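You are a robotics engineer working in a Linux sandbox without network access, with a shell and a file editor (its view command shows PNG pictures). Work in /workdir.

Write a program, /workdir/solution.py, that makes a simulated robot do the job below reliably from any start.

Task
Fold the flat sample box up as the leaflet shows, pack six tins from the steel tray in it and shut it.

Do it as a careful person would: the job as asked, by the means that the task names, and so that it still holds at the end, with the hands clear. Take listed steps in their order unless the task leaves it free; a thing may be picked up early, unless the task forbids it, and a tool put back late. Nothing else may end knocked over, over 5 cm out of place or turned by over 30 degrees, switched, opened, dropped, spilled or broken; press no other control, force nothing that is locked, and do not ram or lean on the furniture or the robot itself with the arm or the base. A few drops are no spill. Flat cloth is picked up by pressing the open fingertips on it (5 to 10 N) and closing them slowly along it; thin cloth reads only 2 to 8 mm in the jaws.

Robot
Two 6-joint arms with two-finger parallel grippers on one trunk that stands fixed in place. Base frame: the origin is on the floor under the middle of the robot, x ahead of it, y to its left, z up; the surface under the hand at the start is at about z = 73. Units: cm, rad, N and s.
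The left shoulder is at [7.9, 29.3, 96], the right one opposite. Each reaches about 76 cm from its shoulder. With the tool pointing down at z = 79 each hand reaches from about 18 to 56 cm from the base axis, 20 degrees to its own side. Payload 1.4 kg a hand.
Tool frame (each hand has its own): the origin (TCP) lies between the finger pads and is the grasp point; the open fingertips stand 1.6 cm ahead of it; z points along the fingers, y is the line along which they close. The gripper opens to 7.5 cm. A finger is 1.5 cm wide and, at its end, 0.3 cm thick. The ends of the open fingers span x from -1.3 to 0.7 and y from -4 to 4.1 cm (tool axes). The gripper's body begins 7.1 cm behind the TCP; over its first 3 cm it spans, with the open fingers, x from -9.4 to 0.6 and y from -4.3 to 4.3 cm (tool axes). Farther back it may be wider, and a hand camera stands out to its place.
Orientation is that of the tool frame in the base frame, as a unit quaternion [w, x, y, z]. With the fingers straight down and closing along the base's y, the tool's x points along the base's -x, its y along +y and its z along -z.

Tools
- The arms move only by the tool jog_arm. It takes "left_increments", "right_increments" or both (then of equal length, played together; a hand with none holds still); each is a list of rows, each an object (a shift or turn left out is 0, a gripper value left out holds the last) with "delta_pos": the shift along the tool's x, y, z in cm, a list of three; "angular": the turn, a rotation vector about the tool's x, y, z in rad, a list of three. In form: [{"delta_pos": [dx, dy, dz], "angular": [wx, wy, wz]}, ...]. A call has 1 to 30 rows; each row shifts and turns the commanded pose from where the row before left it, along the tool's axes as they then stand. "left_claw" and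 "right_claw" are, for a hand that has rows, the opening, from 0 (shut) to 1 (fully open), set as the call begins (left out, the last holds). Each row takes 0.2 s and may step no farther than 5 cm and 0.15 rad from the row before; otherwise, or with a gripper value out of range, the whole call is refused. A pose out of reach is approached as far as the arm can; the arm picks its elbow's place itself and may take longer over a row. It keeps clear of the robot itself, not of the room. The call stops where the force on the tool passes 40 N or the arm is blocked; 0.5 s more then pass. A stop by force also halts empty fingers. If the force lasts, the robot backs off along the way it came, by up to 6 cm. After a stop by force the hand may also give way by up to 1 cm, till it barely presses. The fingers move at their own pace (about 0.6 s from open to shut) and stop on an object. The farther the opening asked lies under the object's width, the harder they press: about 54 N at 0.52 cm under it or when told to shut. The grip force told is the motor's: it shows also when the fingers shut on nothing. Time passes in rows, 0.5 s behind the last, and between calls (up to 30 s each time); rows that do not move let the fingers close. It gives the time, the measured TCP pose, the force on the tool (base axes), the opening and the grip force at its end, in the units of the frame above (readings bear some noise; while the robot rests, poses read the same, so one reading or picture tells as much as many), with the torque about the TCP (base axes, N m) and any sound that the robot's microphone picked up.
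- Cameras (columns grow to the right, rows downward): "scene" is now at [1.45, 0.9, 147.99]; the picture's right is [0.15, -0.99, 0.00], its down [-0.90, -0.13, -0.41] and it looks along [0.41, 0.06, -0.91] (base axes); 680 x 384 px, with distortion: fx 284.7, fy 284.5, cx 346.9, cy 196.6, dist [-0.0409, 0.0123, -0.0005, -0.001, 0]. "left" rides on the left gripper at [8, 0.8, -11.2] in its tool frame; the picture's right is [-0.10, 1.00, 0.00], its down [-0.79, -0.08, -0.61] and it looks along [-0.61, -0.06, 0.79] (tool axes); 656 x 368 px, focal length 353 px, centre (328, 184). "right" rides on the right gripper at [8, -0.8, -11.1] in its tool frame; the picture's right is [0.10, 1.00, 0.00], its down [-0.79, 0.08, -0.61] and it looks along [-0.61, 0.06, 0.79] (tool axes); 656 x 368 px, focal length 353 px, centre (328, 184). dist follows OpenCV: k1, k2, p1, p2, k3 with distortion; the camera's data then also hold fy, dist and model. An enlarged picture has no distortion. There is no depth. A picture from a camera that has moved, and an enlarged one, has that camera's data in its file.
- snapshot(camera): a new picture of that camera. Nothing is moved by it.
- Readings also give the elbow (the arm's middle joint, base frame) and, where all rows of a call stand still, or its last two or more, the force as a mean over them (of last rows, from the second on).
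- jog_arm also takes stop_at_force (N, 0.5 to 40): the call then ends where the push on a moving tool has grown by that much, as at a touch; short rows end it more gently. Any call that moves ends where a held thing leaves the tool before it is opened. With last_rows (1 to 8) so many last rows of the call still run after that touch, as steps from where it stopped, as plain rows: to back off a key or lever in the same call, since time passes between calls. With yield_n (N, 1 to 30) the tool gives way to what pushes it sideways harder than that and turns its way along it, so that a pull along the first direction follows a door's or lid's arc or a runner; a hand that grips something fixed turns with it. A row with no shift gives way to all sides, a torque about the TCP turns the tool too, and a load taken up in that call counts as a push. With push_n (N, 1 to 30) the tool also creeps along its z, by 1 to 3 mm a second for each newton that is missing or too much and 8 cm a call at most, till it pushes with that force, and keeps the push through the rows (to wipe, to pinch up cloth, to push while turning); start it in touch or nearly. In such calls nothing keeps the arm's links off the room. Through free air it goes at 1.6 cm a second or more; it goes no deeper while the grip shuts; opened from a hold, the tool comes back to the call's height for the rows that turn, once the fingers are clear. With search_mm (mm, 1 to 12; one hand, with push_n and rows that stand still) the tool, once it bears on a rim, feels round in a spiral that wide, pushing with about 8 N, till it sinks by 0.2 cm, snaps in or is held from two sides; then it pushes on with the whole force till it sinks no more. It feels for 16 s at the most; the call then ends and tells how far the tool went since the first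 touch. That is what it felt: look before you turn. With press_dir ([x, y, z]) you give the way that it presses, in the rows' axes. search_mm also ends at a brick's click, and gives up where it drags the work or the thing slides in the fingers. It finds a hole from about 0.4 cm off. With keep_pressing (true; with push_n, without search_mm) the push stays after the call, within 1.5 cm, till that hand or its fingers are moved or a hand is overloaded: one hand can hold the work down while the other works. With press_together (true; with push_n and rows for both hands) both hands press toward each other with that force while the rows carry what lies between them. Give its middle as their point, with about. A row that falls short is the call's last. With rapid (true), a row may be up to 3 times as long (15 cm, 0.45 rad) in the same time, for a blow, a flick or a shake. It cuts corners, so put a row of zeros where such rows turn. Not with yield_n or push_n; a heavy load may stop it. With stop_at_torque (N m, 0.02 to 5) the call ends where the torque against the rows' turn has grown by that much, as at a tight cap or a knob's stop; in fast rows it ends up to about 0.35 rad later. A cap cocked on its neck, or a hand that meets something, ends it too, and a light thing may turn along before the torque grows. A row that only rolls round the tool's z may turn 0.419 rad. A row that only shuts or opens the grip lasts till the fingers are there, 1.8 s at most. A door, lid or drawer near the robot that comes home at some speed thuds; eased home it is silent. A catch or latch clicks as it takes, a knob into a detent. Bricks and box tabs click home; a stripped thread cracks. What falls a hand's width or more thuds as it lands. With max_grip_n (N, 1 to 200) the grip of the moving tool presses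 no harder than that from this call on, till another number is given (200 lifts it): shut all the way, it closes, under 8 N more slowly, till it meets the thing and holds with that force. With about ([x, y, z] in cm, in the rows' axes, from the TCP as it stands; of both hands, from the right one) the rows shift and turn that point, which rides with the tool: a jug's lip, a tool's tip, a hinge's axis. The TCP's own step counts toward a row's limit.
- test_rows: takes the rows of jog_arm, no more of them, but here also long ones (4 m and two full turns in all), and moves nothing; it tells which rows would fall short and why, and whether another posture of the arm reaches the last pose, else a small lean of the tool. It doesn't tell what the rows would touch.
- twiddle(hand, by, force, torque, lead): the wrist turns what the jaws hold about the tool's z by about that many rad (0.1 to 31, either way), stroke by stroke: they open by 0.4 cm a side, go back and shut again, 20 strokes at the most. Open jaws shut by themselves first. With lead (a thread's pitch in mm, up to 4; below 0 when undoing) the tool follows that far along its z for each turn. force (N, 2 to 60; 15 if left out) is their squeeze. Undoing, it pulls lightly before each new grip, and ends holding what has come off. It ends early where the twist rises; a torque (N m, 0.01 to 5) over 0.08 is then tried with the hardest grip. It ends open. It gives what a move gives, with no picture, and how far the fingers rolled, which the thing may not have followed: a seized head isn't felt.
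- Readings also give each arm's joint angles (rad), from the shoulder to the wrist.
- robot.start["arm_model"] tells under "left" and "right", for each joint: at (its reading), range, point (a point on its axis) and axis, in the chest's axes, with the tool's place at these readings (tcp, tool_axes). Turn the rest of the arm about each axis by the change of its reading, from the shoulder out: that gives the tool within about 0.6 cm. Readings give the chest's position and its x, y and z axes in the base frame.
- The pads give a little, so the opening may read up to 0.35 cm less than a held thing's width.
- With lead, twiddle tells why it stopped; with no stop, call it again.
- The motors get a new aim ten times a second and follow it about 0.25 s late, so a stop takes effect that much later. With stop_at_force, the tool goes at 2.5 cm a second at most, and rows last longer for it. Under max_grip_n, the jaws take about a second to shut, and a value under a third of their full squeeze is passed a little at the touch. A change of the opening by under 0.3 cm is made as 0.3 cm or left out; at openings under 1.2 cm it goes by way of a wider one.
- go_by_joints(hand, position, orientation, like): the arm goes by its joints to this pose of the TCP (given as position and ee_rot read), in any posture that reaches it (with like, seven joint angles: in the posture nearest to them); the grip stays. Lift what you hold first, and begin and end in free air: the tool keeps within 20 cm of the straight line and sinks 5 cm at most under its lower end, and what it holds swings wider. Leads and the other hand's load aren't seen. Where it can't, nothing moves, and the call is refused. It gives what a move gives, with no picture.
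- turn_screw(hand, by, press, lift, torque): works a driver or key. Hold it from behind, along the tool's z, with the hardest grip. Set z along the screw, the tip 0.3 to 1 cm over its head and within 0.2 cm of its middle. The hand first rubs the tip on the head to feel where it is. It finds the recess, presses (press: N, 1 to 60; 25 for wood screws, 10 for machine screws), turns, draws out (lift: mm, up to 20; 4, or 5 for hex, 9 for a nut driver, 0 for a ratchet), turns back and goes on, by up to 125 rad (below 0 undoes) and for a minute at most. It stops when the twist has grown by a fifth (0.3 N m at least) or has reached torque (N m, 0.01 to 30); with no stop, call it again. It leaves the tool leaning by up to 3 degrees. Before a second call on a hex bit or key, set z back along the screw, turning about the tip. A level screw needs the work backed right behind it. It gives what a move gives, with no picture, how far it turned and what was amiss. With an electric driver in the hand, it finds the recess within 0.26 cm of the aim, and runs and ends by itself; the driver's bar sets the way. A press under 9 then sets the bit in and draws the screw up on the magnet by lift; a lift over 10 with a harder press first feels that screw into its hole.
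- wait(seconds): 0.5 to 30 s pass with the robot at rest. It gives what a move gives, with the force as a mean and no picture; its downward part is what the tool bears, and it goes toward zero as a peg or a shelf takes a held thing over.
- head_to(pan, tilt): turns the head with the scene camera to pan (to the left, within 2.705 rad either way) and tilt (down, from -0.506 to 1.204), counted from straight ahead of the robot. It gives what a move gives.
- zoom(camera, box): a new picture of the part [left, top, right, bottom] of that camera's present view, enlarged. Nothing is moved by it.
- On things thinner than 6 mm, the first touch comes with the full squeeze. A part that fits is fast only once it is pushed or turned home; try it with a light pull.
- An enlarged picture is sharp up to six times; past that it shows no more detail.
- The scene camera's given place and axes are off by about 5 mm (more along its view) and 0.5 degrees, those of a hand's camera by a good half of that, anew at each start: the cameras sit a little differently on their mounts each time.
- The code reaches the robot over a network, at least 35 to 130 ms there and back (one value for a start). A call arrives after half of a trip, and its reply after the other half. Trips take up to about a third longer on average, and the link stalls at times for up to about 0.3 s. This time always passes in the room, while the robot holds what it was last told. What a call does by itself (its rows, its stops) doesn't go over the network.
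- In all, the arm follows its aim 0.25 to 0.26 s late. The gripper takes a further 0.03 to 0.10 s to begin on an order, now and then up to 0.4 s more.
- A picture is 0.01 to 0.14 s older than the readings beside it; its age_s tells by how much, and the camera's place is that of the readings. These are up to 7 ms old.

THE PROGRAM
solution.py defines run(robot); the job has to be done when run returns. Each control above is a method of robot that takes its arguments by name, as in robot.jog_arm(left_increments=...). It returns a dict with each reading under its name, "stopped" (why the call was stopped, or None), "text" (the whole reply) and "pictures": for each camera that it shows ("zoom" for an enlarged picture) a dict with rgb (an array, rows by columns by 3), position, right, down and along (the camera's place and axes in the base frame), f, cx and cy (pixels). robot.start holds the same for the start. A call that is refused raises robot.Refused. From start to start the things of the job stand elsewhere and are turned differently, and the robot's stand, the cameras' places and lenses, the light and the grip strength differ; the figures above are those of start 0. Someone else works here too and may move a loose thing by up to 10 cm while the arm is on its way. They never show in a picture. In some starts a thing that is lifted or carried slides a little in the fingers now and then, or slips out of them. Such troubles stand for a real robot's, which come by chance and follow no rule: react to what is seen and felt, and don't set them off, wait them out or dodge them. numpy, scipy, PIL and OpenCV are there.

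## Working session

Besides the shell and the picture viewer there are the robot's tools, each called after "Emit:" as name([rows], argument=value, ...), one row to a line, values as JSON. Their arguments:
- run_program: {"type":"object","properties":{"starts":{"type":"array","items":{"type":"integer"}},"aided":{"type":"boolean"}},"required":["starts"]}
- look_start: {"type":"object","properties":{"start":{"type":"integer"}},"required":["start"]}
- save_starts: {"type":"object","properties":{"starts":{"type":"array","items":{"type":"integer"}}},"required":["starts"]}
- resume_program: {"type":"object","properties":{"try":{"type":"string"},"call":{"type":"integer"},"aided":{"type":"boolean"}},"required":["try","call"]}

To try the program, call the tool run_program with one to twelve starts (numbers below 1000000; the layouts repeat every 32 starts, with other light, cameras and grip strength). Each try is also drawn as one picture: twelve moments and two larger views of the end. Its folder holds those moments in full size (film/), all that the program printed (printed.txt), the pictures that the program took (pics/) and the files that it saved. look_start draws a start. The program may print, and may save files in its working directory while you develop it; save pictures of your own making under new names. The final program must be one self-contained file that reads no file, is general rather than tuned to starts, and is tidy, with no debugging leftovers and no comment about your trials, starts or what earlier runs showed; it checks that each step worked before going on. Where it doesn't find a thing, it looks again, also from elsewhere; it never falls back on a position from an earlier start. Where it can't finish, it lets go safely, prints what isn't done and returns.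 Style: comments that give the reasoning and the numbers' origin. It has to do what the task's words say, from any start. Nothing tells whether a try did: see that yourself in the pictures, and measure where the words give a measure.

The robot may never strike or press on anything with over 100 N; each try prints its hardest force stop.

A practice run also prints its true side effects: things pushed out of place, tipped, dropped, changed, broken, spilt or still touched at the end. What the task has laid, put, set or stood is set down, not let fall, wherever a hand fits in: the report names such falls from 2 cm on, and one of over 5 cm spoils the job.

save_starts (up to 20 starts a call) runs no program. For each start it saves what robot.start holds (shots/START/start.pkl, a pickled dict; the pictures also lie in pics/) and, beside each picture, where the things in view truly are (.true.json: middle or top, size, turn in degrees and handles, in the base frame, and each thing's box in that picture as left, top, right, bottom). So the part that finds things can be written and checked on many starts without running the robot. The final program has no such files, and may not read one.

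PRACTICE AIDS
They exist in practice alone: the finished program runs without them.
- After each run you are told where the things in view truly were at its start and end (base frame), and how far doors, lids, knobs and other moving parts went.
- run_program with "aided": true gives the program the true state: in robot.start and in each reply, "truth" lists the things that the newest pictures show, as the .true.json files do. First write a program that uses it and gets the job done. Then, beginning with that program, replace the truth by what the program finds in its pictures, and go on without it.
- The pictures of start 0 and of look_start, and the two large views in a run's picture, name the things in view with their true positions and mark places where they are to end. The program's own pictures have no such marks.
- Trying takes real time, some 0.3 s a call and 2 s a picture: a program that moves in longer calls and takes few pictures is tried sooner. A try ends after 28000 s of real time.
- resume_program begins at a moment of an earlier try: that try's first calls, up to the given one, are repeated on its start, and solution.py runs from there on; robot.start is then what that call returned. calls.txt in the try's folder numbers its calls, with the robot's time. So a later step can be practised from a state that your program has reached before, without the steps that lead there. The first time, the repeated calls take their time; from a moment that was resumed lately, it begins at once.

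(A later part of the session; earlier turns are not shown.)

```bash
cd /workdir; sed -n 290,540p dev/src/h_skills.py; cat dev/src/i_tins.py
```

```text
        self.move(hand, poses[3:-3], speed=8)
        self.peek(hand, 32)
        self.move(hand, poses[-3:-1], speed=10)
        self.set_jaws(hand, plan.stages[-1].opening, rows=2)
        self.move(hand, poses[-1], speed=10)

    def plan_ear(self, box, name, top):
        """One hand takes an ear from above and turns it about its crease, while the other holds the card.

        A folded side is soft: a mere push on an ear leans it in by 14 degrees, and the
        ear's corner then jams on the card below. The grip keeps the side as it stands.
        To spare the wrist's roll, the open jaws may come down turned ahead of the ear.
        """
        angles, side = self.world.angles(), NET[name].parent
        signs, after = np.sign(NET[name].outline[0]), rest_after(top) - 8
        # With the fingers' slanted edges toward the crease, the grip lies farther out on the ear.
        points = {flip: signs * (13.5, EAR_V + 3.6 + 0.9 * flip * signs.prod()) for flip in (1, -1)}
        plans = []
        for lead in (0, 18, 36):
            shapes = [{}] + [{side: min(angles[side], 84), name: angle} for angle in np.linspace(angles[name] + lead, top, 7)]
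            shapes += [{side: 86, name: (top + after) / 2}, {side: 86, name: after}]
            plans += self.gripping(box, name, signs[0] * X, points, shapes, 2.6 + lead / 18)
        return self.with_holder(box, plans, points_on("inner", "front", "lid", "back", "floor"))

    def plan_flatten(self, box, name):
        """Shut fingers push a back ear round till it lies on its side, which the locked front wall now holds.

        The rising back wall meets an ear's lower edge, and below 85 degrees it
        does so within the friction's cone. No grip turns an ear far enough for that.
        """
        signs, rest = np.sign(NET[name].outline[0]), self.world.angles()[name]
        shapes = [{}] + [{name: angle} for angle in (*np.linspace(rest + 15, 176, 5), 135, 95, 75)]
        shares = np.interp([rest] + [shape[name] for shape in shapes[1:]], (rest, 176), (0, 1))
        options = [(first, last, lean, flip, skew) for first, last in ((90, 180), (105, 165), (120, 150), (90, 135), (135, 180))
                   for lean in (20, 8) for flip in (1, -1) for skew in (0, 15, -15, 30, -30)]
        turns = np.array([[jaw_turn(box[:3, :3] @ rot(Z * rad(first + share * (last - first)) * signs.prod()) @ (-signs[0] * X), lean, flip, skew)
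                           for share in shares] for first, last, lean, flip, skew in options])
        poses, stages, normals, cost = self.following(box, name, signs * (13, 10.9), shapes, turns, [0] * len(shapes), touched=(NET[name].parent,))
        cost += np.array([abs(skew) / 70 + (90 - last + first) / 150 for first, last, _, _, skew in options])
        pushes = [self.best_push(box, hand, poses, stages, normals[:-3], cost) for hand in HANDS]
        return self.with_holder(box, pushes, WALL_TOP, DOUBLE_WALL)

    def plan_bend(self, box, top):
        """One hand takes the inner wall and bends it over, while the table bears the foot of the leaning front wall."""
        angles = self.world.angles()
        front, rest = angles["front"], angles["rim"] + angles["inner"]
        low, after = min(front, 32), rest_after(top - YIELD)
        course = list(zip(np.linspace(front, low, 6), np.linspace(rest, top, 6))) + [(low + 4, (top + after) / 2), (front - 4, after)]
        plans = self.gripping(box, "inner", Y, dict.fromkeys((1, -1), (0, 16.8)), [{}] + [front_shape(*step) for step in course], 3.0)
        return max(filter(None, plans), key=lambda plan: plan.merit, default=None)

    def plan_scoop(self, box):
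        """Shut fingers go under the inner wall's lifted edge and push the front wall upright by it.

        The front crease has the longest lever, so it yields while the others only spring by 30 degrees.
        """
        angles = self.world.angles()
        front, rest = angles["front"], angles["rim"] + angles["inner"]
        rising = [(angle, rest + 27) for angle in np.linspace(front + 8, 88, 5)]
        shapes = [{}] + [front_shape(*step) for step in rising + [(66, rest + 12), (40, rest - 4)]]
        options = [(first, last, flip, skew) for first in (-35, -45) for last in (-25, -35, -45) for flip in (1, -1) for skew in (0, 12, -12, 22, -22)]
        turns = np.array([[jaw_turn(box[:3, 1], first + share * (last - first), flip, skew) for share in (0, 0, 0.25, 0.5, 0.75, 1, 1, 1)]
                          for first, last, flip, skew in options])
        poses, stages, normals, cost = self.following(box, "inner", (0, 16.7), shapes, turns, [0] * len(shapes), touched=("rim", "front"))
        cost += np.array([abs(skew) / 70 for *_, skew in options])
        return self.with_holder(box, [self.best_push(box, hand, poses, stages, normals[:-2], cost) for hand in HANDS], points_on("floor"))

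    def plan_roll(self, box):
        """Open jaws go astride the front wall: one finger takes the inner wall over the ears and down, the other backs the wall."""
        # The front wall's angle, the bend at its top, the share left of the first lean, and the opening.
        course = [(64, 66, 1, 4.4), (75, 78, 1, 4.4), (80, 92, 0.9, 4.2), (85, 110, 0.65, 3.7), (88, 130, 0.3, 3.2), (90, 150, 0, 2.4)]
        shapes = [{}] + [front_shape(*step[:2]) for step in course]
        square = dict.fromkeys(("near", "far", "near front ear", "far front ear"), 90)
        for shape in shapes[-4:]:  # by then the wall's top has pressed the ears down
            shape.update(square)
        options = [(first, last, skew) for first in (-42, -32) for last in (0, -7) for skew in (0, 12, -12, 22, -22)]
        cost = np.array([abs(first + 42) / 40 + abs(last) / 15 + abs(skew) / 70 for first, last, skew in options])
        done = self.folded(box, **front_shape(90, 180), **square)
        pushes = []
        for flip in (1, -1):
            turns = np.array([[jaw_turn(box[:3, 1], last + step[2] * (first - last), flip, skew) for step in course[:1] + course]
                              for first, last, skew in options])
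            poses, stages, normals, _ = self.following(box, "inner", (0, 15.9), shapes, turns, [step[3] for step in course[:1] + course], (-flip,), DOUBLE_WALL)
            shut = frames_of(turns[:, -1], apply(box, [0, 7.3, 1.4]) - TIP * turns[:, -1, :, 2])
            drawn = frames_of(turns[:, -1], shut[:, :3, 3] - 6 * turns[:, -1, :, 2])
            poses = np.concatenate([poses, shut[:, None], drawn[:, None]], 1)
            pushes += [self.best_push(box, hand, poses, stages + [Stage(1, done, DOUBLE_WALL), Stage(3, done, DOUBLE_WALL)], normals, cost) for hand in HANDS]
        return self.with_holder(box, pushes, points_on("floor"))

    def tin_tops(self):
        """Places to hold the packed box while its back rises: a hand on the front wall would let it tip."""
        return np.array(self.room.packed) + TIN_HEIGHT / 2 * Z

    def plan_lift(self, box):
        """One hand takes the lid by its flap and raises the back wall by it.

        The flap is sprung to stay about upright, since the arm can't follow it as it leans.
        """
        course = [(0, 0, 77), (10, 9, 58), (25, 11, 48), (45, 11, 42), (65, 11, 33), (80, 11, 27), (91, 11, 22), (66, 5, 36), (40, -1, 48)]
        shapes = [{}] + [dict(zip(("back", "lid", "flap"), step)) for step in course]
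        plans = self.gripping(box, "flap", -Y, dict.fromkeys((1, -1), (0, -30.3)), shapes, 3.4)
        return self.with_holder(box, plans, self.tin_tops())

    def lid_pushes(self, box, place, course, last=30, back_off=0):
        """Shut fingers push the lid, at a place along and from its crease, through a course of the back wall's and the lid's angles."""
        shapes = [{}] + [{"back": back, "lid": lid} for back, lid in course]
        shares = np.interp([0] + [back + lid for back, lid in course], (100, 170), (0, 1))
        options = [(first, flip, skew) for first in (45, 52, 37) for flip in (1, -1) for skew in (0, 15, -15, 30, -30)]
        turns = np.array([[jaw_turn(box[:3, 1], first + share * (last - first), flip, skew) for share in shares] for first, flip, skew in options])
        poses, stages, normals, cost = self.following(box, "lid", (place[0], -RIM_V - place[1]), shapes, turns, [0] * len(shapes), touched=("flap",), care=0.01)
        cost += np.array([abs(skew) / 70 + abs(45 - first) / 30 for first, _, skew in options])
        return [self.best_push(box, hand, poses, stages, normals[:len(normals) - back_off], cost) for hand in HANDS]

    def plan_close(self, box):
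        """One hand pushes the lid shut; the other holds the front wall till the wings have entered, and then tucks the flap in."""
        angles = self.world.angles()
        course = [(angles["back"] + share * (89 - angles["back"]), max(lid, angles["lid"])) for share, lid in ((0.33, 5), (0.66, 11), (1, 17), (1, 35), (1, 50))]
        best = None
        for along in (-2.5, 0):
            for push in filter(None, self.lid_pushes(box, (along, 8.5), course + SHUTTING)):
                first = Push(push.merit, push.hand, push.poses[:-len(SHUTTING)], push.stages[:-len(SHUTTING)], None)
                held, tuck = self.with_holder(box, [first], WALL_TOP, DOUBLE_WALL), self.plan_tuck(box, push, along)
                if held and tuck and (best is None or push.merit + tuck.merit > best[0]):
                    best = push.merit + tuck.merit, (push, held[1], tuck)

    def plan_tuck(self, box, push, middle):
        """The flat of an upright finger bends the flap in by its edge, and guides it down behind the front wall.

        Only the flap's spring and its rubbing on that wall keep the lid shut, so it is bent no farther than it must be.
        """
        def edge(back, lid, flap):
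            return apply(self.folded(np.eye(4), back=back, lid=lid, flap=flap)["flap"], [0, FLAP_END, 0])

        flaps = np.arange(self.world.angles()["flap"], 120)
        tucked = [flaps[np.argmax([edge(*step, flap)[1] < TUCK_V for flap in flaps])] for step in SHUTTING]
        steps = [(0, flaps[0])] * 2 + [(0, flaps[0] + share * (tucked[0] - flaps[0])) for share in (0.3, 0.6, 0.8, 1)] + list(enumerate(tucked))[1:]
        points = np.array([edge(*SHUTTING[k], flap) for k, flap in steps])
        points[:2] = points[2] * [1, 0, 1] + np.outer(points[0, 1] + np.array([3.5, 1.0]), Y)
        points[:, 2] = np.maximum(points[:, 2], WALL_HEIGHT + 2.1)
        points[-2:] += [[0, 2.5, 0.5], [0, 4, 3]]
        options = [(along, lean, flip, skew) for along in (0, 2.5, -2.5, 5, -5) for lean in (-10, -17) for flip in (1, -1) for skew in (0, 15, -15, 30, -30)]
        poses = []
        for along, lean, flip, skew in options:
            turn = jaw_turn(Y, lean, flip, skew)
            poses.append(box @ frames_of(turn, points + along * X - turn @ [0, -0.5 * flip, TIP - 1.5]))
        sweep = self.sweep(box, push)[-len(SHUTTING):]
        stages = [Stage(0, self.folded(box, back=SHUTTING[k][0], lid=SHUTTING[k][1], flap=flap), ("flap", "lid"), sweep[k]) for k, flap in steps]
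        cost = np.array([abs(along - middle) / 10 + abs(lean + 10) / 25 + abs(skew) / 60 for along, lean, _, skew in options])
        return self.best_push(box, OTHER[push.hand], np.array(poses), stages, [-box[:3, 1]] * len(stages), cost)

    def lead(self, push, steps):
        """Take a push through some of its steps."""
        hand, box = push.hand, self.world.box()
        for k in steps:
            pose, normal = box @ push.poses[k], box[:3, :3] @ push.normals[k]
            for _ in range(2):
                self.steer({hand: pose}, **{hand + "_claw": push.stages[k].opening / OPEN}, max_grip_n=30)
                lag = (apply(pose, TIP * Z) - apply(self.world.tool(hand), TIP * Z)) @ normal
                if lag < (0.35 if k == steps[-1] else 0.8):
                    break
            self.peek(hand, k)

    def push(self, push, last=None):
        """Run a push up to its last pose under load, or up to the one before last."""
        hand = push.hand
        self.travel(hand, self.world.box() @ push.poses[0], push.stages[0].opening)
        self.check(hand)
        poses = self.world.box() @ push.poses
        self.move(hand, poses[:2], speed=7)
        self.lead(push, range(len(push.normals))[2:last])
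        return poses

    def squeeze_front(self, hand, shut, drawn):
        """From the end of the roll, shut the jaws on the double wall so that its tabs go home."""
        self.unhold(OTHER[hand])
        self.peek(hand, 21)
        self.move(hand, [shut] * 6, speed=5, opening=0, grip=50)
        self.peek(hand, 22)
        self.set_jaws(hand, 3)
        self.peek(hand, 23)
        self.move(hand, drawn, speed=8)

    def plan_slide(self, box, goal):
        """A hand takes a standing side by its faces and slides the box to the goal."""
        angles, best = self.world.angles(), None
        course = [between(box, goal, share) for share in np.linspace(0, 1, 7)]
        if not all(self.room.has_room_for(self.folded(at), 0.3) for at in course[1:]):
            return None
        frames = self.folded(np.eye(4))
        for name in [name for name in ("near", "far") if angles[name] > 45]:
            out, normal = frames[name][:3, :3] @ NET[name].outward, frames[name][:3, 2]
            options = [(along, flip, skew) for along in (0, 3, -3) for flip in (1, -1) for skew in (0, 20, -20, 35, -35)]
            grips = np.array([frame(axes(-out, flip * Y) @ rot(Y * rad(skew)),
                                    apply(frames[name], NET[name].pivot + 3.6 * NET[name].outward + along * Y))
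                              for along, flip, skew in options])
            drawn = grips.copy()
            drawn[:, :3, 3] += 4.5 * out
            poses = np.stack([box @ drawn, *(at @ grips for at in course), goal @ drawn], 1)
            stages = [Stage(3.5, self.folded(at), (name,)) for at in (box, *course, goal)]
            for hand in HANDS:
                found = self.choose(hand, poses, stages, np.array([abs(skew) / 50 + abs(along) / 20 for along, _, skew in options]))
                if found and (best is None or found[0] > best[0]):
                    best = found[0], (hand, grips[found[1]], drawn[found[1]])

    def slide(self, hand, grip, drawn, goal):
        self.travel(hand, self.world.box() @ drawn, 3.5)
        self.check(hand)
        box = self.world.box()
        if OTHER[hand] not in self.held:
            self.travel(OTHER[hand], PARKED[OTHER[hand]])
        self.move(hand, [box @ drawn, box @ grip], speed=7)
        self.set_jaws(hand, 0, 25, rows=5)
        self.move(hand, [between(box, goal, share) @ grip for share in np.linspace(0, 1, 7)[1:]], speed=7)
        self.set_jaws(hand, 3.5)
        self.move(hand, goal @ drawn, speed=8)
        self.world.put_box(goal, 1.0, 5)

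    def let_go(self):
        """After a mishap: ease off, open the jaws a little and draw back along the fingers."""
        for hand in sorted(set(HANDS) - self.carrying, key=lambda hand: hand in self.held):
            tool = self.world.tool(hand)
            if self.held.pop(hand, None) is not None or tool[2, 3] < TABLE_Z + 17:
                opening = self.world.opening[hand]
                drawn = [shifted(tool, far * (0.4 * Z - tool[:3, 2])) for far in (0.2, 2, 5)]
                for poses in (drawn[:1], drawn[1:]):
                    with suppress(Trouble):
                        self.move(hand, poses, speed=7, opening=opening + 1.6 if opening > 0.1 else 0)

    def arrange(self, planner, best=(40, -22.5, 6)):
        """A plan for a step. Where the box lies badly for it, it is first slid to the nearest better place."""
        for _ in range(4):
            box = self.world.box()
            plan = planner(box)
            if plan:
                return plan
            for goal in self.room.places(best):
                if self.room.has_room_for(self.folded(goal), 0.5) and planner(goal):
                    way = self.plan_slide(box, goal)
                    if way:
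                        self.slide(*way, goal)
                        self.check(way[0], 1.0)
                        break
            else:
                break
        raise Trouble("the hands can't reach the box for this")


# ---------------------------------------------------------------- the tins
TIN_OPEN, TIN_LOOSE = 6.6, 5.1  # the opening to take a tin, and to let it go among others
# The lid's wings come down to 8.7 cm from the middle and its flap to v = 5.9. These
# spots keep about a centimetre from them and between the tins, and more between the rows for a finger.
SPOTS = np.array([[u, v, CARD + TIN_HEIGHT / 2] for v in (-3.3, 2.6) for u in (5.55, 0, -5.55)])
OVER_TINS, OVER_WALLS = 3.3, 6.4  # how high a tin is carried


class Packer(Hands):
    def tin_grips(self, box, middle, opening, rise):
        """For each hand and tilt about the jaws' line, the best way round to hold a tin here: {(hand, tilt): (merit, pose)}."""
        stages, grips = [Stage(opening, self.folded(box), ("table", "floor", "near back ear", "far back ear"))] * 3, {}
        for tilt in (0, 15, -15, 28, -28, 40, -40):
            turns = np.array([jaw_turn(rot(Z * yaw) @ X, 0, 1, tilt) for yaw in rad(np.arange(0, 360, 10))])
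            down = frames_of(turns, middle + (0.3 + abs(tilt) / 200) * Z - turns @ TIN_GRIP)
            poses = np.stack([frame(p=height * Z) @ down for height in (rise, rise / 2, 0)], 1)
            for hand in HANDS:
                # A negative tilt also lowers the camera, which then sees the lid at a slant.
                found = self.choose(hand, poses, stages, np.full(len(down), max(tilt / 100, -tilt / 60)))
                if found:
                    grips[hand, tilt] = found[0], down[found[1]]
        return grips

    def free_spots(self):
        packed = np.reshape(self.room.packed, (-1, 3))
        return np.delete(SPOTS, linear_sum_assignment(cdist(packed, SPOTS))[1], 0)

    def plan_packing(self, box, picks):
        """A spot and a grip for each loose tin, good in any order: (tin, hand, pick, spot, place in the box frame)s."""
        spots, packed = self.free_spots(), self.room.packed
        options = []
        for k, spot in enumerate(spots):
            self.room.packed = [*packed, *np.delete(spots, k, 0)]
            places = self.tin_grips(box, apply(box, spot), TIN_LOOSE, OVER_WALLS)
            self.room.packed = packed
            options.append([max(((grips[key][0] + places[key][0], key, grips[key][1], places[key][1]) for key in grips if key in places),
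                                key=lambda option: option[0], default=None) for grips in picks])
            if not any(options[-1]):
                return None
        pairs = zip(*linear_sum_assignment([[option[0] if option else -99 for option in row] for row in options], maximize=True))
        chosen = [(options[k][n], self.room.loose[n], spots[k]) for k, n in pairs]
        if all(option for option, _, _ in chosen):
            return [(tin, hand, pick, spot, inverse(box) @ place) for (_, (hand, _), pick, place), tin, spot in chosen]
        return None

    def tins_near(self, view, middle, reach):
        """The tins that a hand's view shows at about this place and height, nearest first."""
        found = find_tins(view, self.world.camera(view), middle[2] + TIN_HEIGHT / 2, middle[:2] - reach - 3, [2 * reach + 6] * 2, 0.1)
        return sorted((at for at, score in found if score > 0.55), key=lambda at: np.linalg.norm(at - middle))

    def take_tin(self, tin, hand, pick):
        """Gives the tin's middle in the tool frame."""
        self.travel(hand, shifted(pick, 5 * Z), TIN_OPEN)
        seen = self.tins_near(self.snap(hand), tin, 3)
        if not seen:
            raise Trouble("a tin is not where it was")
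        pick = shifted(pick, seen[0] - tin)
        self.move(hand, shifted(pick, OVER_TINS * Z), speed=8)
        self.steer({hand: pick})
        if self.force(hand)[2] > 12:
            raise Trouble("a finger came down on something")
        self.set_jaws(hand, 0, 45, rows=5)
        inside = apply(inverse(self.world.tool(hand)), seen[0]) * [1, 0, 1]
        self.room.loose = [other for other in self.room.loose if other is not tin]
        self.carrying.add(hand)
        self.move(hand, shifted(pick, OVER_TINS * Z), speed=8)
        self.feel_tin(hand)
        return inside

    def feel_tin(self, hand):
        if not -0.7 < self.world.opening[hand] - 2 * TIN_RADIUS < 0.4:
            self.carrying.discard(hand)
            raise Trouble("the tin is not in the jaws")

    def carry(self, hand, goal):
        """Take a tin to a pose above the box, level, and no higher than it must go."""
        frames, start = self.world.frames(), self.here(hand)
        poses = np.array([between(start, goal, share) for share in np.linspace(0, 1, 17)])
        tins = poses[:, :3, 3] + poses[:, :3, :3] @ TIN_GRIP
        near_box = NET["floor"].outside(apply(inverse(frames["floor"]), tins)) < 6.5
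        poses[:, 2, 3] = np.where(np.maximum.accumulate(near_box), goal[2, 3], start[2, 3])
        stages = [Stage(2 * TIN_RADIUS, frames, other=self.balls(OTHER[hand]))] * len(poses)
        if self.room.spare(hand, poses[None], stages)[0] > 0:
            self.move(hand, poses, speed=16)
        else:
            self.move(hand, shifted(start, (OVER_WALLS - OVER_TINS) * Z))
            self.travel(hand, goal)
        self.feel_tin(hand)

    def note_packed(self, view):
        """Correct the places of the packed tins that this view shows."""
        box = self.world.box()
        for at in apply(inverse(box), np.reshape(self.tins_near(view, apply(box, SPOTS.mean(0)), 9), (-1, 3))):
            for k, middle in enumerate(self.room.packed):
                if np.linalg.norm(at - middle) < 1.5:
                    self.room.packed[k] = at

    def set_tin(self, hand, inside, spot, place):
        self.carry(hand, shifted(self.world.box() @ place, OVER_WALLS * Z))
        self.note_packed(self.check(hand))
        for other in self.room.packed:  # give way to a neighbour that stands off its spot
            spot = spot + unit(spot - other) * np.clip(2 * TIN_RADIUS + 0.7 - np.linalg.norm(spot - other), 0, 0.4)
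        down = self.world.box() @ shifted(place, spot - apply(place, inside))
        self.move(hand, [shifted(down, OVER_WALLS * Z), shifted(down, OVER_TINS * Z)], speed=8)
        self.steer({hand: shifted(down, 0.8 * Z)})
        if self.force(hand)[2] > 12:
            raise Trouble("the tin came down on something")
        self.steer({hand: shifted(down, -0.2 * Z)}, speed=5)
        self.feel_tin(hand)
        self.room.packed.append(apply(inverse(self.world.box()) @ self.world.tool(hand), inside) * [1, 1, 0] + spot * Z)
        self.set_jaws(hand, TIN_LOOSE, rows=2)
        self.carrying.discard(hand)
        self.move(hand, shifted(down, OVER_WALLS * Z), speed=12)
```

```bash
cd /workdir; cat dev/lab.py dev/mk.sh dev/e10.py dev/e15.py dev/e17.py dev/e20.py
```

```text
import pickle
np.set_printoptions(precision=2,suppress=True,linewidth=250)
SHORT={'right side':'near','left side':'far','right front ear':'near front ear','right back ear':'near back ear','left front ear':'far front ear','left back ear':'far back ear','front wall':'front','wall top':'rim','inner wall':'inner','back wall':'back','lid':'lid','lid flap':'flap','right lid wing':'near wing','left lid wing':'far wing'}
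LOG=open('log.txt','w');REC=[];NC=[0]
def log(*a): print(NC[0],*a,file=LOG,flush=True)
def ff(v,n=1): return ','.join('%.*f'%(n,x) for x in np.ravel(v))
def truth_of(r):
    tr=r.get('truth',[]);ang={SHORT.get(t['name'][16:],t['name']):t['now'] for t in tr if 'now' in t}
    t=[t for t in tr if t['name']=='flat sample box']
    return ang,(frame(rot([0,0,rad(t[0]['yaw']+180)]),[*t[0]['centre'][:2],73]) if t else None)
_call=Rig.call;_play=Rig.play
def call(s,name,**kw):
    r=_call(s,name,**kw);NC[0]+=1
    if 'truth' in r and 'pictures' in r and r['pictures']:
        s.tang,B=truth_of(r)
        if B is not None: s.tbox=B
    ex=[l for l in r['text'].split('\n') if l and not l.startswith(('left_','right_','chest','head','t:')) and 'allow a turn' not in l and 'so far' not in l]
    if ex and (name in('jog_arm','go_by_joints') or 'sound' in r['text'] or 'click' in r['text']): log('TEXT',ex)
    return r
def play(s,paths,speed,**kw):
    try: return _play(s,paths,speed,**kw)
    finally:
        REC.append(({h:s.aim[h] for h in HANDS},{k:v for k,v in s.last.items() if k not in('pictures','truth','text')}))
        for h in paths: show(s,h)
def show(s,h):
    r=s.last;B=s.world.box();T=inverse(B)@s.world.tool(h);R=B[:3,:3]
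    log(h[0],'tip',ff(apply(T,TIP*Z)),'z',ff(T[:3,2],2),'e',ff((read_pose(r,h)[:3,3]-s.aim[h][:3,3])@R),'F',ff(np.array(r[h+'_wrist_force'])@R,0),'M',ff(np.array(r[h+'_moment'])@R,2),'w',r[h+'_grip_width'],round(r[h+'_gripper_force']))
Rig.call=call;Rig.play=play
def yaw_of(B): return deg(np.arctan2(B[1,0],B[0,0]))
def tell(s,tag,good=None):
    w=s.world;a=w.angles();t=getattr(s,'tang',{})
    log('LOOK',tag,good,'' if good is None else '%d/%d'%(len(w.found),len(w.expected)),'box',ff(w.x[SLOT['box']]),'true',ff([*s.tbox[:2,3],yaw_of(s.tbox)]) if hasattr(s,'tbox') else '',{k:(round(float(a[k])),t.get(k)) for k in a if abs(a[k])>1.5 or abs(t.get(k,0))>1.5})
def cheat(s,spread=2):
    for k,v in s.tang.items():
        if k in CREASES and abs(v-s.world.angles()[k])>0.7: s.world.assume(k,v,spread)
def see(s,cam,tag='',shift=0,fit=True):
    v=s.snap(cam)
    if hasattr(s,'tang'): cheat(s)
    if shift: s.world.put_box(s.tbox if hasattr(s,'tbox') and gap_between(s.tbox,s.world.box())[0]>1 else s.world.box(),shift+.3,3*shift+1)
    tell(s,tag,s.world.update([v]) if fit else None);return v
def save(s):
    pickle.dump(REC,open('rec.pkl','wb'));pickle.dump(SNAP,open('snap.pkl','wb'))
SNAP={}
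def mark(s,tag=''):
    SNAP[NC[0]]=dict(x=s.world.x.copy(),cov=s.world.cov.copy(),aim=dict(s.aim),held=dict(s.held),edge=s.room.edge,tbox=s.tbox,packed=np.array(s.room.packed));log('MARK',tag)
def resume(robot):
    s=Packer(robot);d=RESUME;s.world.x=np.array(d['x']);s.world.cov=np.array(d['cov']);s.aim={h:np.array(T) for h,T in d['aim'].items()};s.held={h:np.array(T) for h,T in (d['held'] or {}).items()};s.room=Room(d['edge'],THINGS);s.tbox=np.array(d['tbox']);NC[0]=d['n'];s.room.packed=list(np.array(d.get('packed',[])));s.room.put_tray([43,11.9],rad(-25));return s
Hands.check=lambda s,h,d=0.3:see(s,h,'check',d)
PEEK=[lambda k:k==99,None]
def _peek(s,h,k):
    if PEEK[0](k):
        s.snap(PEEK[1] or h);log('PEEK',ff([*s.tbox[:2,3],yaw_of(s.tbox)]),{k:v for k,v in s.tang.items() if abs(v)>1.5})
Hands.peek=_peek
def begin(robot,edge):
    s=Packer(robot);s.room=Room(edge,THINGS);s.play({h:[s.command(h,PARKED[h])] for h in HANDS},20);s.call('head_to',pan=-0.2,tilt=1.1)
    v=s.snap('scene');pose,score=find_blank(v,s.world.camera(v));s.world.put_box(pose,0.7,3)
    tell(s,'start %.2f'%score,s.world.update([v]));return s
def calibrate(s,h):
    B=s.world.box();k=SIGN[h];n=0
    for p,z,x in (([0,-8*k,14],[0.1,0.3*(k-1),-1],-X),([0,-4*k,12],[0,0.3*k,-1],-Y),([2,-4*k,12],[0.4,0.3*(k-1),-1],Y),([0,12,12],[0.6,-0.6,-1],X),([-6,12,12],[0.2,-0.6,-1],-Y)):
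        T=B@frame(axes(z,x),p)
        if arm_angles(h,T)[1]>0.05 and n<3: s.travel(h,T);see(s,h,'cal');n+=1
    log('offsets',ff(s.world.x[SLOT[h+'_offset']]))
def run(robot):
    S=[]
    try: main(robot,S)
    finally:
        if S: save(S[0])
def rect(c,yaw,a,b): return [np.array(c)+rot(Z*rad(yaw))[:2,:2]@[i*a,j*b] for i,j in((1,1),(-1,1),(-1,-1),(1,-1))]
THINGS={'leaflet':Slab(rect([68,-22],0,7,19),73,100)}
#!/bin/bash
# experiment build: dev/mk.sh pinch e9
cd /workdir; cat dev/src/*.py dev/lab.py $(for e in "$@"; do echo dev/$e.py; done) > solution.py; python3 -c "import ast;ast.parse(open('solution.py').read())"
def crease(s,name,L,goal,top,places):
    for i in range(7):
        rest=s.world.angles()[name]+(s.world.angles()['inner'] if name=='rim' else 0)
        if rest>=goal: break
        p=s.arrange(lambda box:s.plan_pinch(box,name,L,top,places))
        log('PLAN',name,p and (p.hand,p.along,p.flip,p.skew,round(p.back,1),ff(p.states,0)))
        clear(s,OTHER[p.hand]);s.pinch(p,L);see(s,p.hand,'free',0.5)
    mark(s,name)
def say(name,e,place): log('PLAN',name,e.hand,'%.1f'%e.merit,ff(e.poses[1][:3,2],2),ff(e.poses[1][:3,0],2),ff(e.poses[-1][:3,2],2),'hold',ff(place[:3,3]),ff(place[:3,2],2))
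def clear(s,h):
    if gap_between(s.here(h),PARKED[h])[0]>3: s.travel(h,PARKED[h])
def ears(s,names,top=165):
  for name in names:
    for _ in range(3):
        if s.world.angles()[name]>70: break
        e,place=s.arrange(lambda box:s.plan_ear(box,name,top));h=e.hand;say(name,e,place)
        if OTHER[h] in s.held and gap_between(s.place,place)[0]>0.1: s.unhold(OTHER[h])
        if h in s.held: s.unhold(h)
        if OTHER[h] not in s.held: clear(s,h);s.hold(OTHER[h],place,18);s.place=place
        s.turn(e)
        see(s,h,'free',0.3)
  for h in list(s.held): s.unhold(h)
  mark(s,'ears')
def scoop(s):
    e,place=s.arrange(s.plan_scoop);h=e.hand;say('scoop',e,place)
    clear(s,h);s.hold(OTHER[h],place,22)
    poses=s.push(e);s.move(h,[*poses[-2:],shifted(poses[-1],3*Z+s.world.box()[:3,1])]);see(s,h,'free',0.3);s.unhold(OTHER[h]);mark(s,'scooped')
def bend(s):
    e=s.arrange(lambda box:s.plan_bend(box,112));h=e.hand;say('bend',e,np.eye(4))
    clear(s,OTHER[h]);s.turn(e);see(s,h,'free',1.0);mark(s,'bent')
def roll(s):
    e,place=s.arrange(s.plan_roll);h=e.hand;say('roll',e,place)
    clear(s,h);s.hold(OTHER[h],place,22);mark(s,'held')
    poses=s.push(e);mark(s,'rolled');s.squeeze_front(h,*poses[-2:]);see(s,h,'free',0.5);mark(s,'locked')
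def plan_seat(s,B):
    st=[Stage(0,s.folded(B))]
    o=[(f[0],h,f[1]) for h in HANDS for f in [s.plan_hold(B,h,np.array([[0,7.25,5.4]]),st,('rim','front','inner','near front ear','far front ear'))] if f]
    return max(o,key=lambda a:a[0])[1:]
def seat(s):
    h,T=plan_seat(s,s.world.box());log('PLAN seat',h,ff(T[:3,2],2),ff(T[:3,0],2))
    s.hold(h,T,10);P=s.held.pop(h);s.peek(h,1)
    for f in (18,26,33):
        s.play({h:[s.command(h,P,-f*Z)]*2},4);s.peek(h,1)
    s.move(h,[P,shifted(P,4*Z)],speed=8);see(s,h,'free',0.3)
def main(robot,S):
    s=resume(robot);S.append(s);PEEK[0]=lambda k:True
    seat(s);mark(s,'seated');PEEK[0]=lambda k:k==99
    crease(s,'far wing',4.14,86,172,(-21.3,-19.5,-23))
    crease(s,'near wing',4.14,86,172,(-21.3,-19.5,-23))
    crease(s,'flap',4.2,88,172,(0,3,-3))
    clear(s,'left');clear(s,'right');see(s,'scene','free');mark(s,'end')
def flatten(s,names):
  for name in names:
    for _ in range(2):
        if s.world.angles()[name]>87: break
        e,place=s.arrange(lambda box:s.plan_flatten(box,name));h=e.hand;say(name,e,place)
        if h in s.held: s.unhold(h)
        if OTHER[h] in s.held and (gap_between(s.place,place)[0]>0.1): s.unhold(OTHER[h])
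        if OTHER[h] not in s.held: s.hold(OTHER[h],place,14);s.place=place
        poses=s.push(e);s.move(h,[*poses[-3:],shifted(poses[-1],5*Z)],speed=8);see(s,h,'free',0.3)
  for h in list(s.held): s.unhold(h)
  mark(s,'flattened')
def lid(s):
    e,place=s.arrange(s.plan_lift);h=e.hand;say('lift',e,place)
    clear(s,h);s.hold(OTHER[h],place,20);s.turn(e);see(s,h,'free',0.3);mark(s,'lifted')
    assert s.world.angles()['back']+s.world.angles()['lid']>10
    e,place2=s.plan_close(s.world.box(),[(30,10),(50,10),(70,10),(88,12),(90,30),(90,45),(88,60),(83,76),(83,85),(88,92)],7);say('close',e,place2)
    if gap_between(place,place2)[0]>0.1 or gap_between(place,place2)[1]>0.05: mark(s,'rehold');s.unhold(OTHER[h]);s.hold(OTHER[e.hand],place2,20)
    poses=s.push(e,7);mark(s,'pushed');h=e.hand
    P=s.bear_down(h,poses[-1],apply(poses[-1],TIP*Z),12);s.peek(h,1)
    s.move(h,[P,shifted(P,6*Z)],speed=6);see(s,h,'free',0.3)
def main(robot,S):
    s=resume(robot);S.append(s);PEEK[0]=lambda k:True;PEEK[1]='scene'
    retry(s,tins)
    lid(s)
    clear(s,'left');clear(s,'right');see(s,'scene','free');mark(s,'end')
def tins(s):
    while len(s.room.packed)<6:
        clear(s,'left');clear(s,'right');v=see(s,'scene','free')
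        f=find_tins(v,s.world.camera(v),75.6,np.array([26.,-8]),(40,40),0.2)
        s.room.loose=[p for p,c in f][:6-len(s.room.packed)]
        picks=[s.tin_grips(s.world.box(),m,TIN_OPEN,5) for m in s.room.loose]
        for tin,h,pick,spot,place in s.arrange(lambda box:s.plan_packing(box,picks)):
            inside=s.take_tin(tin,h,pick);s.set_tin(h,inside,spot,place)
    s.note_packed(see(s,h,'free',0.3));log('NOTE all',[ff(p[:2]) for p in s.room.packed]);mark(s,'packed')
def lift(s):
    e,place=s.arrange(s.plan_lift);h=e.hand;say('lift',e,place)
    clear(s,h);s.hold(OTHER[h],place,20);s.turn(e);s.world.assume('back',38,4);s.world.assume('lid',-1,2);s.unhold(OTHER[h]);see(s,'scene','free',0.3);mark(s,'lifted')
def raise_back(s):
    e,place=s.plan_raise(s.world.box());h=e.hand;say('raise',e,place)
    poses=s.push(e);s.world.assume('back',47,3);s.move(h,[*poses[-2:],shifted(poses[-1],-3*poses[-1][:3,2])]);see(s,'scene','free',0.3);s.unhold(OTHER[h]);mark(s,'raised')
def close(s):
    e,place,tuck=s.plan_close(s.world.box());h=e.hand;o=OTHER[h];say('close',e,place);say('tuck',tuck,place)
    s.hold(o,place,16);n=len(e.poses)-len(SHUTTING)
    poses=s.push(e,n)
    s.world.assume('back',89,2);s.world.assume('lid',50,2)
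    B=s.world.box();T=B@tuck.poses[0];held=s.held.pop(o)
    s.move(o,[held,shifted(held,B[:3,:3]@[0,1,1.2]),shifted(held,B[:3,:3]@[0,6,2])],speed=8);s.peek(h,0)
    s.lead(e,[n]);s.world.assume('back',87,2);s.world.assume('lid',65,2);s.travel(o,T);see(s,o,'before tuck',0.3);mark(s,'before tuck')
    tuck_in(s,e,tuck)
def tuck_in(s,e,tuck):
    h=e.hand;o=OTHER[h];n=len(e.poses)-len(SHUTTING);B=s.world.box()
    s.move(o,B@tuck.poses[1],speed=6)
    s.lead(tuck,range(2,6));s.snap(o)
    for k in (1,2,3):
        s.steer({h:B@e.poses[n+k],o:B@tuck.poses[5+k]},speed=5);s.peek(h,0)
    s.steer({h:B@e.poses[n+3]},speed=5);s.peek(h,0);s.snap(o)
    s.move(o,B@tuck.poses[-2:],speed=7);s.peek(h,0)
    s.lead(e,[n+4,n+5]);mark(s,'down');P=B@e.poses[-1]
    s.move(h,[P,shifted(P,3*Z)],speed=4);s.peek(h,1);s.move(h,shifted(P,12*Z-5*B[:3,1]),speed=8);s.peek(h,1);s.snap(o)
def main(robot,S):
    s=resume(robot);S.append(s);PEEK[0]=lambda k:k==99
    PEEK[0]=lambda k:True;PEEK[1]='scene'
    close(s)
```

```bash
cd /workdir; cat dev/e12.py dev/e13.py; cat dev/plan6.py; cat dev/load.py; cat dev/res.py; cat dev/l.sh dev/g.sh; ls runs | tail -30
```

```text
def rows_of(ps): return [{"delta_pos":d[:3,3].tolist(),"angular":rotvec(d[:3,:3]).tolist()} for d in (inverse(a)@b for a,b in zip(ps,ps[1:]))]
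def main(robot,S):
    s=Hands(robot);s.play({h:[PARKED[h]] for h in HANDS},20);rng=np.random.default_rng(0);out=[]
    def rp(h,p):
        for _ in range(200):
            t=rng.uniform(0,45);b=rng.uniform(0,6.3)
            T=frame(rot(rad(t)*np.array([np.cos(b),np.sin(b),0]))@rot(Z*rng.uniform(-3.1,3.1))@np.diag([-1.,1,-1]),p)
            if arm_angles(h,T)[1]>0.15: return T
    def via(h,T):
        a,b=arm_angles(h,np.array([s.aim[h],T]))[0];return [arm_chain(h,a+t*(b-a))[0] for t in (0.25,0.5,0.75)]+[T]
    while len(out)<170:
        R=rp('right',[rng.uniform(30,50),rng.uniform(-25,-5),rng.uniform(75,82)])
        if R is None: continue
        d=rot(Z*rng.uniform(-0.9,0.9))@Y;L=rp('left',R[:3,3]+32*d+[0,0,rng.uniform(-4,4)])
        if L is None: continue
        ps=[shifted(L,-k*1.0*d) for k in range(1,27)]
        if arm_angles('left',np.array(ps))[1].min()<0.05: continue
        Ls=[s.aim['left']]+via('left',L)+ps;Rs=[s.aim['right']]+via('right',R)+[R]*26
        try: r=robot.test_rows(left_increments=rows_of(Ls),right_increments=rows_of(Rs))['text']
        except robot.Refused as e: r='REF '+str(e)
        out.append(('two',Ls,Rs,r))
    while len(out)<290:
        p=np.array([38,rng.uniform(-50,5),rng.uniform(74,84)]);R=rp('right',p)
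        if R is None: continue
        ps=[shifted(R,-k*1.0*X) for k in range(1,27)]
        Rs=[s.aim['right']]+via('right',R)+ps
        try: r=robot.test_rows(right_increments=rows_of(Rs))['text']
        except robot.Refused as e: r='REF '+str(e)
        out.append(('one',None,Rs,r))
    pickle.dump(out,open('tests.pkl','wb'))
def overbend(s,name,variant):
    plan=s.plan_pinch(s.world.box(),name,4.97,143,(0,));hand=plan.hand;claw=hand+'_claw';length=4.97
    log('PLAN',name,plan.hand,plan.flip,plan.skew,plan.back)
    rest=s.world.angles()[name];back=plan.back;first=2;hover=length+1.5
    s.travel(hand,plan.pose(s.world.box(),first,OPEN,hover),OPEN);s.check(hand);box=s.world.box()
    anchor,start=plan.anchor(box),plan.pose(box,first,OPEN);out=box[:3,:3]@NET[name].outward
    s.move(hand,[shifted(start,hover*Z),shifted(start,0.6*Z)],speed=7)
    found=s.bear_down(hand,start,anchor,22)@inverse(start)
    def pressing(lean,opening,load,at=anchor): return s.command(hand,found@plan.pose(box,lean,opening),-load*Z,at)
    lean=40;lever=back*np.sin(rad(lean))
    s.play({hand:[pressing(2,back+.5,22)]*2},7,**{claw:(back+.5)/OPEN},max_grip_n=12)
    s.play({hand:[pressing(l,back+.5,22) for l in (15,28,40)]},7);s.peek(hand,0)
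    w=back*np.cos(rad(lean))+.15
    s.play({hand:[pressing(lean,w,24,anchor+0.5*out)]*2},7,**{claw:(w-.1)/OPEN},max_grip_n=20);s.peek(hand,0)
    def state(a):
        across=back+lever*np.cos(rad(a))+CARD/2*np.sin(rad(a));up=lever*np.sin(rad(a))-CARD/2*(1+np.cos(rad(a)))
        return across,up
    if variant=='A':
        for a,N in((142,15),(152,19),(162,22),(170,24)):
            ac,up=state(a);l,w=deg(np.arctan2(up,ac)),np.hypot(up,ac);V=N*abs(np.cos(rad(a)));tot=33
            s.play({hand:[pressing(l,w,tot,anchor+out*V/tot*(ac-up*np.tan(rad(180-a))))]*2},5,**{claw:(w-.15)/OPEN},max_grip_n=20);s.peek(hand,0)
    else:
        ac,up=state(142);l,w=deg(np.arctan2(up,ac)),np.hypot(up,ac)
        s.play({hand:[pressing(l,w,28,anchor+out*0.5)]*2},5,**{claw:(w-.15)/OPEN},max_grip_n=20);s.peek(hand,0)
        s.call('wait',seconds=15);s.peek(hand,0)
        for a,l,N in():
            ac,up=state(a);T=found@plan.pose(box,l,w);tip=apply(T,[0,plan.flip*w/2,TIP]);goal=apply(found,anchor+ac*out+up*Z)
            s.play({hand:[s.command(hand,shifted(T,goal-tip),-N*Z-0.15*N*out,goal)]*2},5);s.peek(hand,0)
    s.play({hand:[pressing(30,w+1.2,5)]},12,**{claw:(w+1.2)/OPEN})
    s.play({hand:[pressing(20,OPEN,5),pressing(4,OPEN,4),pressing(4,OPEN,0),s.command(hand,plan.pose(box,4,OPEN,length+1.5))]},14,**{claw:1.0})
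    see(s,hand,'free',0.5);mark(s,name)
def main(robot,S):
    s=resume(robot);S.append(s);PEEK[0]=lambda k:True
    s.travel('right',PARKED['right'])
    overbend(s,'near','B');PEEK[0]=lambda k:k>=20
    crease(s,'rim',5.34,21,130,(0,1.5,-1.5))
    ears(s,['far back ear','near back ear','far front ear','near front ear'],160)
    PEEK[0]=lambda k:True
    roll(s)
    s.travel('left',PARKED['left']);clear(s,'right');see(s,'scene','free');mark(s,'end')
import sys;sys.path.insert(0,'dev')
from load import *
exec(open('dev/why.py').read());exec(open('dev/resume.py').read())
def ff(v,n=1): return ','.join('%.*f'%(n,x) for x in np.ravel(v))
class R: start=pickle.load(open('shots/10/start.pkl','rb'))
def rect(c,yaw,a,b): return [np.array(c)+rot(Z*rad(yaw))[:2,:2]@[i*a,j*b] for i,j in((1,1),(-1,1),(-1,-1),(1,-1))]
THINGS={'tray':Slab(rect([43,11.9],65,12,8),73,75.7),'leaflet':Slab(rect([68,-22],0,7,19),73,100)}
s=Packer(R);s.room=Room(25,THINGS);s.world.x=np.array(RESUME['x'])
def put(**a):
    for k,v in a.items(): s.world.assume(k,v,1)
def d(p):
    if not p: return None
    e,pl=p if isinstance(p,tuple) else (p,np.eye(4))
    return e.hand[0],round(e.merit,1),ff(e.poses[1][:3,2],1),ff(e.poses[-2][:3,2],1),ff(pl[:3,3],0)
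if __name__=='__main__':
  for x,y,yaw in ((39.6,-23.5,3),(39.6,-27,3),(40,-18,10),(44,-23,10)):
    B=frame(rot(Z*rad(yaw)),[x,y,73]);print(x,y,yaw)
    t=time.time();put(front=0,rim=13,inner=4);print(' scoop',d(s.plan_scoop(B)),round(time.time()-t,1))
    t=time.time();put(front=45,rim=14,inner=5);print(' bend',d(s.plan_bend(B,112)),round(time.time()-t,1))
    t=time.time();put(front=42,rim=40,inner=7);print(' roll',d(s.plan_roll(B)),round(time.time()-t,1))
import pickle,sys,glob,time,json
exec(''.join(open(f).read() for f in sorted(glob.glob('/workdir/dev/src/*.py'))))
np.set_printoptions(precision=2,suppress=True,linewidth=220)
def draw(w,view,x=None):
    im=np.clip(255*(view.rgb/255)**0.7,0,255).astype(np.uint8)[:,:,::-1].copy()
    idx,px,n=visible_cuts(view,w.camera(view,x),w.frames(x))
    o=find_edges(view,px,n,np.full(len(px),3.))
    for p,k in zip(px,o): cv2.circle(im,(int(round(p[0])),int(round(p[1]))),1,(0,0,255) if not abs(k)<1.5 else (255,255,0),-1)
    im[view.hidden>0]//=2
    return im
# python3 dev/res.py run call -> dev/resume.py
import pickle,sys,glob,numpy as np
d=pickle.load(open(glob.glob('/workdir/runs/%s*/snap.pkl'%sys.argv[1])[0],'rb'))[int(sys.argv[2])]
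c=lambda v:v.tolist() if isinstance(v,np.ndarray) else {k:c(x) for k,x in v.items()} if isinstance(v,dict) else list(v) if isinstance(v,set) else v
d=c(d);d['n']=int(sys.argv[2])
open('/workdir/dev/resume.py','w').write('RESUME=%r\n'%d)
#!/bin/bash
# print the newest run's log from line $1
d=$(ls -d /workdir/runs/* | tail -1); grep -v STATE $d/log.txt | awk -v n=${1:-0} '$1>=n' | cut -c1-${2:-250}
#!/bin/bash
/workdir/dev/l.sh ${1:-0} 400 | grep -E "PLAN|PEEK|free|TEXT|MARK|NOTE${2:+|$2}" | sed "s/ front ear/F/g;s/ back ear/B/g;s/'//g;s/: /=/g;s/, / /g" | cut -c1-250
025_start10
026_start10
027_start10
028_start10
029_start10
030_start10
031_start10
032_start10
033_start10
034_start10
035_start10
036_start10
037_start10
038_start10
039_start10
040_start10
041_start10
042_start10
043_start10
044_start10
045_start10
046_start10
047_start10
048_start10
049_start10
050_start10
051_start10
052_start10
053_start10
054_start10
```

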